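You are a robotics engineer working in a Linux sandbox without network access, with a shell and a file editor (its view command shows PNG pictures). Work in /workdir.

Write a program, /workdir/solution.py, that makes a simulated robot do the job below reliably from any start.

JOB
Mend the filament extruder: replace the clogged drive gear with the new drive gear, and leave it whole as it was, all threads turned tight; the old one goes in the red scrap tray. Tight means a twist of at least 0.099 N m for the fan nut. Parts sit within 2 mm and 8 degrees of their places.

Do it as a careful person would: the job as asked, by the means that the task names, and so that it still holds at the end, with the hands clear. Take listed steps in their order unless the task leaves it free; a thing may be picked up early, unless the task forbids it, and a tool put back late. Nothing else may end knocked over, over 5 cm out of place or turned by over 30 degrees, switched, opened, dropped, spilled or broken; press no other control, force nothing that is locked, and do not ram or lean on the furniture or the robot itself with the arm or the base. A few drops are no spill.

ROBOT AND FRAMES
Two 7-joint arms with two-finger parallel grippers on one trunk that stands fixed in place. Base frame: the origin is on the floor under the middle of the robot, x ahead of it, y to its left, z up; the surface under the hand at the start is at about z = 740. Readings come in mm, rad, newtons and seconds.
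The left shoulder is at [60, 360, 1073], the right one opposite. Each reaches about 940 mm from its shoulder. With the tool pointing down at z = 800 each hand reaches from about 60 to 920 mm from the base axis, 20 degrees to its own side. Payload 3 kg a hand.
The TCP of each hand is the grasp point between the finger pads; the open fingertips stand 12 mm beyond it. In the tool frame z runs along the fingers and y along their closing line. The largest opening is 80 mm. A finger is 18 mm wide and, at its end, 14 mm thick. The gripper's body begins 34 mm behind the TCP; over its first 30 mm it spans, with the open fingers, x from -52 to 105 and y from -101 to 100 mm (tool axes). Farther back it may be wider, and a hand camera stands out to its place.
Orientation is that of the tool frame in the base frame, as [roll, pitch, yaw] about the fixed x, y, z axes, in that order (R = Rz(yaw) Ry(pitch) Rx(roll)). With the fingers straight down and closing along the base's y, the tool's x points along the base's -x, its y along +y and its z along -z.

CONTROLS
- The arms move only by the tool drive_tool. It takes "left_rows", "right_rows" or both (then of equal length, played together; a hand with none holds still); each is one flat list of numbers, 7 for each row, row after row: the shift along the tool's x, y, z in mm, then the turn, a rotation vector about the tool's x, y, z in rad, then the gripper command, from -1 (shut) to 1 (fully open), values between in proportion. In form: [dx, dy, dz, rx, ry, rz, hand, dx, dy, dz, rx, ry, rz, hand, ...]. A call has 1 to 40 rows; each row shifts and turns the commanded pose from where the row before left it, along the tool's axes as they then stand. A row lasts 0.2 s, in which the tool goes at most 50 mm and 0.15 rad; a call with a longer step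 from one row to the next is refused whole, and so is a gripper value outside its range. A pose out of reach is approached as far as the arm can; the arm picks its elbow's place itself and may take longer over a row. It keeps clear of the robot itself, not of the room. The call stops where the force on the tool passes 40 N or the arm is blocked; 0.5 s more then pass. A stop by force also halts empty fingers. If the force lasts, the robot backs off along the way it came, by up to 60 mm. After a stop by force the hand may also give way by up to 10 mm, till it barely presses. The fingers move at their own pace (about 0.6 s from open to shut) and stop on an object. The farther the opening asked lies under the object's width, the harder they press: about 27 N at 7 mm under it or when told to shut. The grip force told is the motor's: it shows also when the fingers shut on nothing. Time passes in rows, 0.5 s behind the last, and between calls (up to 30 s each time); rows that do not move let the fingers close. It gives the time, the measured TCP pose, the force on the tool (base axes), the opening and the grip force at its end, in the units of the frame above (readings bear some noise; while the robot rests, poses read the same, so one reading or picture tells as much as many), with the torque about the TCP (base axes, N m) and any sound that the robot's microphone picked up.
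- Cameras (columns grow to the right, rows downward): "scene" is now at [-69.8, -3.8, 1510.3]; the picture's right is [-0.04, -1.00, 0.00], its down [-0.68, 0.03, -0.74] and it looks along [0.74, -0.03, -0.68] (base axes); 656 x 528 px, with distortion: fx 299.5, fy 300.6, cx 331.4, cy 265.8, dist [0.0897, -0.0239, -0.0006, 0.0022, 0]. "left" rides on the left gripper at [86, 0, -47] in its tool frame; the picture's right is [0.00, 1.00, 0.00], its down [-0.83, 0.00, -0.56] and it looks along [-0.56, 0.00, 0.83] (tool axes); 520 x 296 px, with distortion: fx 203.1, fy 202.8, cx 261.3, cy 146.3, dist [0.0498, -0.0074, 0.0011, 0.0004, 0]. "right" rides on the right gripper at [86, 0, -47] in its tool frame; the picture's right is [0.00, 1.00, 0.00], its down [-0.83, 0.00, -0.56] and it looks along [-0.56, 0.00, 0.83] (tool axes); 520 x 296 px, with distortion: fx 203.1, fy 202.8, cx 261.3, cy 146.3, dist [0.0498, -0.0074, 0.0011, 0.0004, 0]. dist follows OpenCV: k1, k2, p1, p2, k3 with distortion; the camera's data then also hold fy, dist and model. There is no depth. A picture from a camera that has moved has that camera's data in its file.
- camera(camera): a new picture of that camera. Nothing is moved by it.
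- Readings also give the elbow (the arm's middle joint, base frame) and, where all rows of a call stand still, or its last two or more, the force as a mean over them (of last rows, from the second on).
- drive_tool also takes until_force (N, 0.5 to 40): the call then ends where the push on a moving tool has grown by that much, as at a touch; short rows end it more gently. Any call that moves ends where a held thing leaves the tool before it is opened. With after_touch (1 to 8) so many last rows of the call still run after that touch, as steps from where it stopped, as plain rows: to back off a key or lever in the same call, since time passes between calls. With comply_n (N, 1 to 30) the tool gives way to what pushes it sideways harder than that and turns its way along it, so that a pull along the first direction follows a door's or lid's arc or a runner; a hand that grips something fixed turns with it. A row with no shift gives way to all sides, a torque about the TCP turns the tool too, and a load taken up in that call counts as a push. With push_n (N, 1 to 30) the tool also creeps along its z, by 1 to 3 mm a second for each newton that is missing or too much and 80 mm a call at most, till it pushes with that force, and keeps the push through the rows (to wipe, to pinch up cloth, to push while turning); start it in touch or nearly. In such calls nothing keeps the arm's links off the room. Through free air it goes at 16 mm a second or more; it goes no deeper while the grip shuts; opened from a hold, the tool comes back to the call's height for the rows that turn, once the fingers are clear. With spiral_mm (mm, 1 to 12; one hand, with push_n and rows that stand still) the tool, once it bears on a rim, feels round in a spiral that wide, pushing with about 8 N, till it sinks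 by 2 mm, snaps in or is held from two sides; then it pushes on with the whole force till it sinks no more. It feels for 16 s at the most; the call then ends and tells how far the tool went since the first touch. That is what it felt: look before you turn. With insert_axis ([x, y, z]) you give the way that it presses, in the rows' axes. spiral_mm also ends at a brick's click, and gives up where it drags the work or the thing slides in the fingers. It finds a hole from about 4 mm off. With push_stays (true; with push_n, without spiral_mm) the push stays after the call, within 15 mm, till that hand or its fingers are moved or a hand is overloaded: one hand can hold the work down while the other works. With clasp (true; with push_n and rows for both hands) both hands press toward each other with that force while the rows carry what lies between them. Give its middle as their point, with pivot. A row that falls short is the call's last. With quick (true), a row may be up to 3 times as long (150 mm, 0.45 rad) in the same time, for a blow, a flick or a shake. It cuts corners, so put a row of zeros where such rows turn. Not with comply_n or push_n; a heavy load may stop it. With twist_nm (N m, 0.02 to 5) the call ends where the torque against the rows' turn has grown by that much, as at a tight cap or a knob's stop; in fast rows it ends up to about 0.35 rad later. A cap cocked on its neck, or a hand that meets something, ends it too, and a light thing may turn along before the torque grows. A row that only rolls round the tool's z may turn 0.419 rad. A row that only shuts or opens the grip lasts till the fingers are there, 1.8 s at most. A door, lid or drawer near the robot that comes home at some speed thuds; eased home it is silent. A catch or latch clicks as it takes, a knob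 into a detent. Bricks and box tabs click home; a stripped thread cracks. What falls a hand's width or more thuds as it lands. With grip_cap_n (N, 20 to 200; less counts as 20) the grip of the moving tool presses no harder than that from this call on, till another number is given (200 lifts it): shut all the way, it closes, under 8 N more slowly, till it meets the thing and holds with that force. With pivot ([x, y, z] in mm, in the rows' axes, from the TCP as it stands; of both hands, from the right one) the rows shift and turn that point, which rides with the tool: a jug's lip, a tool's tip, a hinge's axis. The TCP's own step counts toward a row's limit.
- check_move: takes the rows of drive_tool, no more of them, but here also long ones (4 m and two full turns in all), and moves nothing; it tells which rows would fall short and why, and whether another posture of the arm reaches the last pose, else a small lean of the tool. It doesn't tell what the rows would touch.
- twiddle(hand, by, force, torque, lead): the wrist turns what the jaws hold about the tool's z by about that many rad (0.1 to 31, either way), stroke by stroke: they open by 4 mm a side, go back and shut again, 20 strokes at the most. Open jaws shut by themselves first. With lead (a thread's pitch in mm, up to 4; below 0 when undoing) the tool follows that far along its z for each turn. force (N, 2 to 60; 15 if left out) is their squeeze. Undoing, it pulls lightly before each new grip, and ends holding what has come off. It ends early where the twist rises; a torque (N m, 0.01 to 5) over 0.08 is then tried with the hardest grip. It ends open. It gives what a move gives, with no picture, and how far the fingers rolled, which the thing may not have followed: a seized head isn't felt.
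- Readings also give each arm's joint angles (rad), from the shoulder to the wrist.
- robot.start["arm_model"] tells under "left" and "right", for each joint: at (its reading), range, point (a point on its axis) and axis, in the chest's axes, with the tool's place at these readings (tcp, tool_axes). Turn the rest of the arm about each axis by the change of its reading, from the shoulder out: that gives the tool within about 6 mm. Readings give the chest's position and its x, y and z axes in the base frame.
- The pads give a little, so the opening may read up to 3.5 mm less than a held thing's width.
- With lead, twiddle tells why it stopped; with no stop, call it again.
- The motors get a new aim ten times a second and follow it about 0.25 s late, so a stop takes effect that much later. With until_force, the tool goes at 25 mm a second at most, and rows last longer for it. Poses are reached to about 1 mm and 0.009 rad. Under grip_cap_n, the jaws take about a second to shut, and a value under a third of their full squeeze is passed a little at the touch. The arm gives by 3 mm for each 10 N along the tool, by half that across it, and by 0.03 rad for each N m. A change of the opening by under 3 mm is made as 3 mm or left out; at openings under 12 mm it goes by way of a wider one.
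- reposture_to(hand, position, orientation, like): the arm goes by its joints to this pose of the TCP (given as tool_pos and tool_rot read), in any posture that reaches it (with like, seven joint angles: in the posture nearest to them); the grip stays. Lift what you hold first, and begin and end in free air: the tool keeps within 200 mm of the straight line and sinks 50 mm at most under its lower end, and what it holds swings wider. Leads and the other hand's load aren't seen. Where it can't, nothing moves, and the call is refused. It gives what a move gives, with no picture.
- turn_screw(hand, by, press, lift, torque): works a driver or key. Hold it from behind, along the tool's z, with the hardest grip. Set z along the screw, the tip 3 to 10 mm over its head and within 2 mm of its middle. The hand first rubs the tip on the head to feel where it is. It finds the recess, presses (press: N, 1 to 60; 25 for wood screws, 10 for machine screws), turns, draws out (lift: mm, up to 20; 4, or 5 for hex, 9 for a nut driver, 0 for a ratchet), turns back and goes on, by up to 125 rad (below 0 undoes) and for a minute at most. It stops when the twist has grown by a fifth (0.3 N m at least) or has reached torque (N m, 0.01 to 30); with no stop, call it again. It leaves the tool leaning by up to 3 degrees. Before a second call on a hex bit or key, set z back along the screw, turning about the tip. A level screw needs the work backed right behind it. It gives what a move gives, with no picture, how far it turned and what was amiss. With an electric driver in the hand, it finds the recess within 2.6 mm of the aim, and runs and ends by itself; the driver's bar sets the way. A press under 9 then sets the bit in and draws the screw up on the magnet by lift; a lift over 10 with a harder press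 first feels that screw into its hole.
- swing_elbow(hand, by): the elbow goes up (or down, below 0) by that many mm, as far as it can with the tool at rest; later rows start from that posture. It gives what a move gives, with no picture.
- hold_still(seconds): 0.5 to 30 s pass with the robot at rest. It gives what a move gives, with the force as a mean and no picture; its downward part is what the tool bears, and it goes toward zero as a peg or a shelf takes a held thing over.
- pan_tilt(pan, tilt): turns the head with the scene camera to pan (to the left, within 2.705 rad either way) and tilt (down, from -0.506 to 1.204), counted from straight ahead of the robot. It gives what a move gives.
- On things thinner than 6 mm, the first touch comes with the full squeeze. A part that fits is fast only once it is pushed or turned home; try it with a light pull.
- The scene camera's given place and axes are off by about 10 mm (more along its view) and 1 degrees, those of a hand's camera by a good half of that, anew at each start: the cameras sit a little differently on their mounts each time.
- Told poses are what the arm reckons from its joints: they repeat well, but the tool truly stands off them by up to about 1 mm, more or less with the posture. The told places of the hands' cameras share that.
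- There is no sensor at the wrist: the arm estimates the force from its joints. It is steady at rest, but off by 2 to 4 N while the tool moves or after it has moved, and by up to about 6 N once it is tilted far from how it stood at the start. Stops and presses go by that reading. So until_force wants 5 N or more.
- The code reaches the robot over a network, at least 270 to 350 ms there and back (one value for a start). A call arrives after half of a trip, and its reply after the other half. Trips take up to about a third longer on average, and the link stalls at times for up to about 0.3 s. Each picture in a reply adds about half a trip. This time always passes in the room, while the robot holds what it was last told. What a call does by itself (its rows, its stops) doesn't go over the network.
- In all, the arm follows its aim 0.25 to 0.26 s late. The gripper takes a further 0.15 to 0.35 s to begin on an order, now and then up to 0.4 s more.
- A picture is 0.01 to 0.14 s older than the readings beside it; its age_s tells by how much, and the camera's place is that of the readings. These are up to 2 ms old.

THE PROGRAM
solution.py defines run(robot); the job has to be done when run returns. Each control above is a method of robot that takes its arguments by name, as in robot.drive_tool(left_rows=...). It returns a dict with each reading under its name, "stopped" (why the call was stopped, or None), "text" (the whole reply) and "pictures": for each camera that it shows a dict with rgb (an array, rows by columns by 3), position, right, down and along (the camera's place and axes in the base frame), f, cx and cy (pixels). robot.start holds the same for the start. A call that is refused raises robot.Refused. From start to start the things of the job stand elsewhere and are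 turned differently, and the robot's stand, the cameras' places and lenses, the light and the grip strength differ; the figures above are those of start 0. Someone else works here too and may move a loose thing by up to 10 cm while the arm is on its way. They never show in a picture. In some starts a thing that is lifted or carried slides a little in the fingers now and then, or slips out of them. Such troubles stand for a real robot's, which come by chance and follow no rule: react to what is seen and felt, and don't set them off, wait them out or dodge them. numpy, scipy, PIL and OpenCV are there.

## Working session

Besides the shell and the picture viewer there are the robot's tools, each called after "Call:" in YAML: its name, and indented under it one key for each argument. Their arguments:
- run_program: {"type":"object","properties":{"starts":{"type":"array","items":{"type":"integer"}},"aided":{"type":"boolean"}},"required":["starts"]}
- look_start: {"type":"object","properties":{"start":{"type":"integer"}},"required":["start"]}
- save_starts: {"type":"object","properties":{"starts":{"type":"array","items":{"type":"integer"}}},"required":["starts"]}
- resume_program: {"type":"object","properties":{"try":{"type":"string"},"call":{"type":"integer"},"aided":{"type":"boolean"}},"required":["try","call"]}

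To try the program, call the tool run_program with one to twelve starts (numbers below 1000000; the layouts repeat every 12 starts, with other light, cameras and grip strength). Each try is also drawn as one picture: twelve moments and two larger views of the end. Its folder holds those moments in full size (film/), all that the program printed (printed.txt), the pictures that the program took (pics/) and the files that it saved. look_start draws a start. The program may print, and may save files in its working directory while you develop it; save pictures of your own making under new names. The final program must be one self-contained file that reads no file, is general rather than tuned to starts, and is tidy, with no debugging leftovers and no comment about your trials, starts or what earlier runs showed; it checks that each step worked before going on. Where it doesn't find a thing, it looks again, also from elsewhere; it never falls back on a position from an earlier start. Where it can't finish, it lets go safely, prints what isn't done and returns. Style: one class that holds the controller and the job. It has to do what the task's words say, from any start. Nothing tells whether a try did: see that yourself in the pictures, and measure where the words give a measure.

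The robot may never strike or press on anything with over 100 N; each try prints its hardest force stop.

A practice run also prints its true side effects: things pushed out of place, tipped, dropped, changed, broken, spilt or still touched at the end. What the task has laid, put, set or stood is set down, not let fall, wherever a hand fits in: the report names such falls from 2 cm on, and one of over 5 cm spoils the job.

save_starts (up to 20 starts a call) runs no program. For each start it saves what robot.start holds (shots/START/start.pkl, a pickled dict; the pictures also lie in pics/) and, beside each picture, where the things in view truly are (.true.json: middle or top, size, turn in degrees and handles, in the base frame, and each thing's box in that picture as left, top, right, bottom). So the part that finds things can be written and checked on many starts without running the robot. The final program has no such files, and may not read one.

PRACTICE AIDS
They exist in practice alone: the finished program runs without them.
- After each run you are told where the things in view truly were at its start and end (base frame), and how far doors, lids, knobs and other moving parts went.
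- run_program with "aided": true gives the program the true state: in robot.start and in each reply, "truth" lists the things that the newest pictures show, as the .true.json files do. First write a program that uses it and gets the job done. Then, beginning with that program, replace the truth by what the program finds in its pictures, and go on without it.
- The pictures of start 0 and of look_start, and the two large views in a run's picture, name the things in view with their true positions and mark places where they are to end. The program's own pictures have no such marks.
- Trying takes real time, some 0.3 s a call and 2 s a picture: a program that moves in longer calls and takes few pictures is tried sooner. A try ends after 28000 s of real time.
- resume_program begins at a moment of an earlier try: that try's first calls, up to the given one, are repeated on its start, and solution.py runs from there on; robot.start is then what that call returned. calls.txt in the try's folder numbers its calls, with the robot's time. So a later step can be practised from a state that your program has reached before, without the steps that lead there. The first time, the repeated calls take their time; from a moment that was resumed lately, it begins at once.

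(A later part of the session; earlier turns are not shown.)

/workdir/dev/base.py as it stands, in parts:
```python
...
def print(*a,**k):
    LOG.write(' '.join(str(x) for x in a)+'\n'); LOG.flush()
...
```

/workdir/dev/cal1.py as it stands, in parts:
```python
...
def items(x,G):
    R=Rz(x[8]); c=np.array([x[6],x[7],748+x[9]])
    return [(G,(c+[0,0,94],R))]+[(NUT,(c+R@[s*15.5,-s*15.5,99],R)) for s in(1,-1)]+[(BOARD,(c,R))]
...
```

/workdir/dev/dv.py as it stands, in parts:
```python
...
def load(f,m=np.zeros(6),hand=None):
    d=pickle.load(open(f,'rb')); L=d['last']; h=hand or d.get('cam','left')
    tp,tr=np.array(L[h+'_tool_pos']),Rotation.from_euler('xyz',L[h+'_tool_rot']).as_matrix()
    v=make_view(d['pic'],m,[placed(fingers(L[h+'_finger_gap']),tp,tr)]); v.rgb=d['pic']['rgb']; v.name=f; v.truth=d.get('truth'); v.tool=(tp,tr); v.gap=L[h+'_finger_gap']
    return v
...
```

```bash
cd /workdir; cat dev/exp9.py; cut -c1-260 runs/011_start7/log.txt | grep -v "645.0" | tail -48; cat dev/exp10.py;  cut -c1-260 runs/012_start7/log.txt | tail -30
```

```text
def run(robot):
    b=Base(robot)
    C=np.array([714.0,29.4,0])
    A=C+[-15.5,15.5,0]; B=C+[15.5,-15.5,0]
    def look(n='x'): b.shot(n); b.tr('nut')
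    def fix(tag='fix'):
        p,R=b.cmd[b.h]; b.cmd[b.h]=b.pose(); b.to(p,R).wait().go(tag)
    look()
    P=np.array([t['centre'] for t in b.truth if 'nut' in t['name'] and t['centre'][2]<800][0] if any('nut' in t['name'] and t['centre'][2]<800 for t in b.truth) else [645,206,0])*[1,1,0.]
    b.to(P+Z(885),down(0)).to(P+Z(790),step=40).wait().go(grip_cap_n=200); b.cmd['left']=b.pose(); b.to(P+Z(762),down(0),step=10).wait().hand(0).go('gripB'); b.to(P+Z(885),step=40).to(B+Z(885)).roll(1.4).wait().go()
    b.cmd['left']=b.pose(); b.to(B+Z(872),down(1.4),step=6).wait().go('above'); b.cmd['left']=b.pose(); b.to(B+Z(863),step=2).wait().go('on'); look()
    for i in range(6):
        b.roll(-5.4,-0.4).go('stroke%d'%i); look()
        b.hand(25).roll(5.4 if i<5 else 4.4)
        if i<5: b.hand(0)
    b.go()
    for tq in(0.05,0.08,0.1,0.12,0.15,0.2,0.3):
        b.note(robot.twiddle(hand='left',by=8.0,torque=tq,lead=0.7)); b.say('twiddle %s'%tq); look()
    b.cmd['left']=b.pose(); b.hand(25).roll(1.5-b.last['left_joint angles'][6]).go()
    for k in range(2): b.hand(0).roll(-2.0).go('slip'); look()
    b.hand(25).up(30).roll(4.0).go('off'); b.cmd['left']=b.pose(); b.to(A+Z(890),down(1.0)).wait().go();  b.cmd['left']=b.pose(); b.to(A+Z(862),down(1.0),step=10).wait().go('atA'); look()
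    for k in range(2): b.hand(0).roll(-2.0).go('slip'); look()
    b.hand(25).up(30).go('off'); look()
   T fan nut [646.0, 200.0, 754.0] 154.0 0 [748.0, 761.0]
   T fan nut [698.0, 45.0, 853.0] -135.0 0 [847.0, 860.0]
twiddle 0.1 t 984.4 p [729.6, 14.2, 863.2] e [-0.5  0.9 -1.6] [  12.    0. 1845.] F [-0.7, 0.1, 0.9] T [-0.1, 0.1, 0.33] gap 9.8 gf 0.1 q7 -3.328
   >> fingers rolled: 7.994
   >> strokes: 4
   T fan nut [646.0, 200.0, 754.0] 154.0 0 [748.0, 761.0]
   T fan nut [698.0, 45.0, 853.0] -135.0 0 [847.0, 860.0]
twiddle 0.12 t 1022.6 p [729.4, 13.9, 863.5] e [-0.7  0.6 -1.3] [  -19.    23. -3010.] F [1.0, 0.4, 0.1] T [-0.01, 0.0, 0.29] gap 10.1 gf 0.0 q7 -1.977
   >> fingers rolled: 7.994
   >> strokes: 4
   T fan nut [646.0, 200.0, 754.0] 154.0 0 [748.0, 761.0]
   T fan nut [698.0, 45.0, 853.0] -135.0 0 [847.0, 860.0]
twiddle 0.15 t 1059.8 p [729.2, 14.4, 862.9] e [-0.9  1.1 -1.9] [   -3.    32. -1594.] F [-1.2, 1.6, 0.6] T [-0.16, -0.24, 0.23] gap 10.1 gf 0.1 q7 -0.654
   >> fingers rolled: 7.994
   >> strokes: 4
   T fan nut [646.0, 200.0, 754.0] 154.0 0 [748.0, 761.0]
   T fan nut [698.0, 45.0, 853.0] -135.0 0 [847.0, 860.0]
twiddle 0.2 t 1089.6 p [729.5, 14.0, 863.4] e [-0.6  0.7 -1.4] [  18.  -18. 2972.] F [0.0, 2.8, 1.4] T [-0.4, -0.11, 0.31] gap 8.4 gf 0.1 q7 -2.257
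   >> fingers rolled: 7.994
   >> strokes: 4
   T fan nut [646.0, 200.0, 754.0] 154.0 0 [748.0, 761.0]
   T fan nut [698.0, 45.0, 853.0] -135.0 0 [847.0, 860.0]
twiddle 0.3 t 1127.5 p [729.6, 13.4, 863.7] e [-0.5  0.1 -1.1] [   -8.    30. -1887.] F [3.4, 1.0, 1.1] T [-0.09, 0.29, 0.36] gap 10.1 gf 0.0 q7 -0.929
   >> fingers rolled: 7.994
   >> strokes: 4
   T fan nut [646.0, 200.0, 754.0] 154.0 0 [748.0, 761.0]
   T fan nut [698.0, 45.0, 853.0] -135.0 0 [847.0, 860.0]
 t 1130.6 p [729.8, 13.4, 863.6] e [ 0.2  0.  -0.1] [33. 26.  6.] F [2.5, 1.3, 2.4] T [-0.11, 0.14, 0.1] gap 25.0 gf 0.0 q7 1.333
slip t 1132.8 p [729.7, 13.5, 863.9] e [0.1 0.1 0.2] [ 5.  1. -3.] F [0.4, 0.0, 1.5] T [0.0, -0.17, 0.25] gap 2.9 gf 26.4 q7 -0.531
   T fan nut [646.0, 200.0, 754.0] 154.0 0 [748.0, 761.0]
   T fan nut [698.0, 45.0, 853.0] -135.0 0 [847.0, 860.0]
slip t 1135.3 p [730.0, 13.9, 864.1] e [0.4 0.5 0.4] [-7. 33. -1.] F [2.4, 1.9, 0.4] T [-0.26, 0.07, 0.26] gap 2.9 gf 25.4 q7 -2.395
   T fan nut [646.0, 200.0, 754.0] 154.0 0 [748.0, 761.0]
   T fan nut [698.0, 45.0, 853.0] -135.0 0 [847.0, 860.0]
off t 1139.6 p [730.6, 14.3, 893.7] e [1.  0.9 0. ] [34. 30.  9.] F [-0.4, -0.4, 1.4] T [-0.09, -0.06, 0.03] gap 25.0 gf 0.1 q7 1.353
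 t 1140.8 p [698.8, 45.4, 890.5] e [0.3 0.5 0.5] [ -0.  -4. -12.] F [2.4, 1.7, 1.9] T [-0.32, 0.27, 0.12] gap 25.0 gf 0.1 q7 1.368
atA t 1142.4 p [698.8, 44.1, 861.5] e [ 0.3 -0.8 -0.5] [-2. -3. -3.] F [0.6, 1.6, 1.8] T [-0.19, 0.15, 0.23] gap 25.0 gf 0.1 q7 1.372
   T fan nut [646.0, 200.0, 754.0] 154.0 0 [748.0, 761.0]
   T fan nut [698.0, 45.0, 853.0] -135.0 0 [847.0, 860.0]
slip t 1145.4 p [698.8, 44.4, 861.5] e [ 0.3 -0.5 -0.5] [3. 4. 0.] F [1.2, 0.7, -0.2] T [-0.29, 0.1, 0.33] gap 15.1 gf 26.1 q7 -0.445
   T fan nut [646.0, 200.0, 754.0] 154.0 0 [748.0, 761.0]
   T fan nut [698.0, 45.0, 853.0] -147.0 0 [847.0, 860.0]
slip t 1148.1 p [699.2, 45.1, 861.7] e [ 0.7  0.2 -0.3] [ 0.  2. -2.] F [0.9, 3.2, 0.9] T [0.06, 0.03, 0.13] gap 14.9 gf 26.3 q7 -2.281
   T fan nut [646.0, 200.0, 754.0] 154.0 0 [748.0, 761.0]
   T fan nut [698.0, 45.0, 853.0] -147.0 0 [847.0, 860.0]
off t 1150.4 p [698.9, 44.4, 891.0] e [ 0.4 -0.5 -1. ] [ 0.  2. -1.] F [1.5, 1.1, 0.7] T [-0.01, 0.06, 0.19] gap 24.7 gf 0.0 q7 -2.29
   T fan nut [646.0, 200.0, 754.0] 154.0 0 [748.0, 761.0]
   T fan nut [698.0, 45.0, 853.0] -147.0 0 [847.0, 860.0]
def run(robot):
    b=Base(robot)
    A=np.array([698.5,44.9,0])
    def look(n='x'): b.shot(n); b.tr('nut')
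    b.cmd['left']=b.pose(); b.to(A+Z(862),down(1.4),step=10).wait().go('atA',grip_cap_n=200); look()
    b.roll(-2).hand(0).roll(1.2).hand(25).go('loosen'); look()
    for tq in(0.06,0.08,0.1,0.13,0.16,0.2,0.3):
        b.note(robot.twiddle(hand='left',by=2.0,torque=tq,lead=0.7)); b.say('twiddle %s'%tq); look()
        b.cmd['left']=b.pose(); b.hand(25).roll(0.5-b.last['left_joint angles'][6]).go(); b.cmd['left']=b.pose(); R=b.cmd['left'][1]
        b.to(A+Z(862),down(np.arctan2(-R[1,0],-R[0,0]))).wait().go()
    for k in range(2): b.hand(0).roll(-1.0).go('slip'); look()
    b.hand(25).up(30).go('off'); look()
twiddle 0.13 t 851.2 p [698.2, 45.2, 862.1] e [-0.3  0.3  0.1] [ 1.000e+00  3.000e+00 -1.367e+03] F [1.1, 0.9, 1.0] T [-0.21, -0.01, 0.18] gap 25.2 gf 0.0 q7 -0.534
   >> fingers rolled: 2.007
   >> strokes: 3
   T fan nut [698.0, 45.0, 853.0] -134.0 0 [847.0, 860.0]
 t 853.3 p [698.3, 45.6, 862.0] e [ 0.1  0.4 -0.1] [4. 0. 6.] F [1.2, 1.1, -0.8] T [-0.06, -0.05, 0.04] gap 25.2 gf 0.0 q7 0.419
 t 854.5 p [698.5, 44.2, 862.2] e [ 0.  -0.7  0.2] [ 1. -5. -5.] F [0.6, 1.2, 0.0] T [-0.07, -0.07, 0.09] gap 25.2 gf 0.1 q7 0.417
twiddle 0.16 t 864.6 p [698.3, 43.7, 862.1] e [-0.2 -1.2  0.1] [    7.    -5. -2007.] F [1.8, 0.6, 1.1] T [-0.08, 0.21, 0.23] gap 25.0 gf 0.1 q7 -1.34
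   >> fingers rolled: 2.007
   >> strokes: 2
   T fan nut [698.0, 45.0, 853.0] -134.0 0 [847.0, 860.0]
 t 867.1 p [698.4, 43.7, 862.3] e [0.1 0.  0.2] [-14.  -8.   8.] F [-1.0, 1.5, 0.6] T [-0.13, -0.11, 0.3] gap 25.0 gf 0.1 q7 0.342
 t 868.4 p [698.6, 44.7, 862.0] e [ 0.1 -0.2  0. ] [ 4.  2. -8.] F [0.4, 1.5, 0.4] T [-0.17, 0.02, 0.24] gap 25.0 gf 0.0 q7 0.339
twiddle 0.2 t 878.5 p [698.1, 44.6, 861.9] e [-0.4 -0.3 -0.1] [   -4.    12. -2005.] F [1.9, 1.9, -0.2] T [-0.27, 0.16, 0.09] gap 25.2 gf 0.0 q7 -1.464
   >> fingers rolled: 2.007
   >> strokes: 2
   T fan nut [698.0, 45.0, 853.0] -135.0 0 [847.0, 860.0]
 t 881.0 p [698.8, 45.1, 862.2] e [0.7 0.5 0.3] [10. -0. 10.] F [-1.2, 1.7, 0.2] T [-0.1, -0.22, 0.0] gap 25.2 gf 0.0 q7 0.337
 t 882.2 p [698.0, 44.9, 861.2] e [-0.5  0.  -0.8] [  2.   3. -10.] F [0.5, 1.2, 0.2] T [-0.11, -0.03, 0.09] gap 25.2 gf 0.1 q7 0.33
twiddle 0.3 t 891.8 p [697.9, 44.8, 861.3] e [-0.6 -0.1 -0.7] [ 2.000e+00  3.000e+00 -2.012e+03] F [1.3, 1.1, -0.4] T [-0.08, -0.02, 0.13] gap 25.2 gf 0.0 q7 -1.496
   >> fingers rolled: 2.007
   >> strokes: 2
   T fan nut [698.0, 45.0, 853.0] -136.0 0 [847.0, 860.0]
 t 894.3 p [698.0, 44.2, 861.2] e [ 0.1 -0.6 -0.1] [ 7. -2. 11.] F [0.1, 2.3, 1.0] T [-0.27, -0.09, 0.17] gap 25.2 gf 0.0 q7 0.34
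 t 895.5 p [698.1, 45.3, 862.3] e [-0.4  0.4  0.3] [-1.  2. -7.] F [1.0, 1.8, 0.2] T [-0.31, 0.07, 0.13] gap 25.2 gf 0.1 q7 0.326
slip t 897.5 p [698.3, 45.0, 862.1] e [-0.2  0.1  0.1] [ -3.   2. -16.] F [0.3, -0.6, 0.4] T [-0.09, -0.05, 0.28] gap 15.1 gf 25.5 q7 -0.592
   T fan nut [698.0, 45.0, 853.0] -144.0 0 [847.0, 860.0]
slip t 899.6 p [698.3, 45.5, 862.3] e [-0.2  0.6  0.3] [ 3. -3. -9.] F [2.0, 1.0, 0.9] T [-0.02, 0.12, 0.16] gap 14.9 gf 25.8 q7 -1.494
   T fan nut [698.0, 45.0, 853.0] -146.0 0 [847.0, 860.0]
off t 901.9 p [698.2, 45.1, 891.7] e [-0.3  0.2 -0.3] [ 3. -3. -9.] F [-1.4, 2.0, 1.5] T [-0.17, -0.23, 0.21] gap 24.7 gf 0.1 q7 -1.503
   T fan nut [698.0, 45.0, 853.0] -146.0 0 [847.0, 860.0]
```

```bash
cd /workdir; df -h . /tmp | head; free -g; ls runs/008_start7/pics | head; du -sh runs; head -12 runs/008_start7/calls.txt | cut -c1-200; tail -c 1500 runs/009_start7/printed.txt; python -c "
import pickle
d=pickle.load(open('shots/0/start.pkl','rb'))
for k,v in d.items():
    if k=='pictures': print({a:b for a,b in v['left'].items() if a!='rgb'})
    elif k=='arm_model': print(v['right'])
    elif k!='text': print(k,v)
"
```

```text
Filesystem      Size  Used Avail Use% Mounted on
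/dev/vda        252G  1.8G   80G   3% /
/dev/vda        252G  1.8G   80G   3% /
               total        used        free      shared  buff/cache   available
Mem:               3           0           3           0           0           3
Swap:              0           0           0
187_left.json
187_left.png
191_left.json
191_left.png
194_right.json
194_right.png
196_right.json
196_right.png
199_right.json
199_right.png
348M	runs
1 1.5 s drive_tool
2 3.8 s drive_tool
3 4.2 s camera
4 5.9 s drive_tool
5 6.2 s camera
6 9.0 s drive_tool
7 9.3 s camera
8 13.5 s drive_tool
9 13.8 s camera
10 16.6 s drive_tool
11 16.9 s camera
12 19.9 s drive_tool
stopped None
time 0.0
left_tool_pos [497.1, 251.2, 1121.2]
left_tool_rot [-3.142, 0.0, 3.141]
left_contact_force [0.1, 0.0, 0.0]
left_torque [-0.01, 0.01, 0.0]
left_finger_gap 80.0
left_grip_force 0.0
left_joint angles [0.113, -0.332, 0.119, 2.292, 0.042, 1.18, 0.209]
left_elbow [34.0, 352.8, 1398.1]
right_tool_pos [544.5, -98.1, 1113.4]
right_tool_rot [3.142, 0.0, -3.14]
right_contact_force [-0.1, 0.0, -0.3]
right_torque [-0.01, -0.02, -0.01]
right_finger_gap 80.0
right_grip_force 0.0
right_joint angles [0.368, -0.019, 0.126, 1.983, 0.002, 1.18, 0.492]
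right_elbow [127.0, -323.0, 1391.0]
chest position [-0.1, 0.2, 1073.0]
chest axes [[1.0, 0.0, 0.0], [0.0, 1.0, 0.0], [0.0, 0.0, 1.0]]
head pan, tilt [-0.042, 0.742]
{'position': array([ 411.7,  250.7, 1168.3]), 'right': array([ 8.e-04,  1.e+00, -4.e-04]), 'down': array([ 8.278e-01, -4.000e-04,  5.611e-01]), 'along': array([ 5.611e-01, -8.000e-04, -8.278e-01]), 'f': 203.1, 'cx': 261.3, 'cy': 146.3, 'fy': 202.8, 'dist': array([ 0.0498, -0.0074,  0.0011,  0.0004,  0.    ]), 'model': 'radial', 'age_s': 0.086}
{'at': [0.36914, -0.01972, 0.12566, 1.98182, 0.00244, 1.18002, 0.49253], 'range': [[-2.86234, 2.86234], [-1.72788, 1.72788], [-2.86234, 2.86234], [0.10472, 3.03687], [-2.86234, 2.86234], [-0.57596, 3.12414], [-3.64774, 2.07694]], 'point': [[60.0, -360.0, 0.0], [60.0, -360.0, 0.0], [54.2, -362.3, 315.9], [126.8, -323.1, 317.6], [466.9, -139.8, 247.3], [466.9, -139.8, 247.3], [544.4, -98.1, 140.3]], 'axis': [[0.0, 0.0, 1.0], [-0.3608, 0.9326, 0.0], [-0.0185, -0.0071, 0.9998], [-0.4747, 0.8801, -0.0025], [0.814, 0.438, -0.3815], [-0.4739, 0.8806, -0.0002], [-0.0005, -0.0005, -1.0]], 'slides': [False, False, False, False, False, False, False], 'tcp': [544.3, -98.2, 40.3], 'tool_axes': [[-1.0, -0.0012, 0.0005], [-0.0012, 1.0, -0.0005], [-0.0005, -0.0005, -1.0]]}
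```

```bash
cd /workdir; rm -f /tmp/a.png; python -c "
import pickle,cv2,numpy as np
fs=['008_start7/clog_pre','008_start7/new _pre','008_start7/new _lift','008_start7/new_over','008_start7/heat_pre','008_start7/heat_tip','008_start7/nylonA_tip','008_start7/cool_pre','008_start7/guard_pre','008_start7/nut_over','008_start7/clog_tray','004_start0/v0']
ims=[pickle.load(open(f'runs/{f}.pkl','rb'))['pic']['rgb'] for f in fs]
cv2.imwrite('/tmp/a.png',np.vstack([np.hstack(ims[i:i+3]) for i in range(0,12,3)])[:,:,::-1])"
```

```text
(no output)
```

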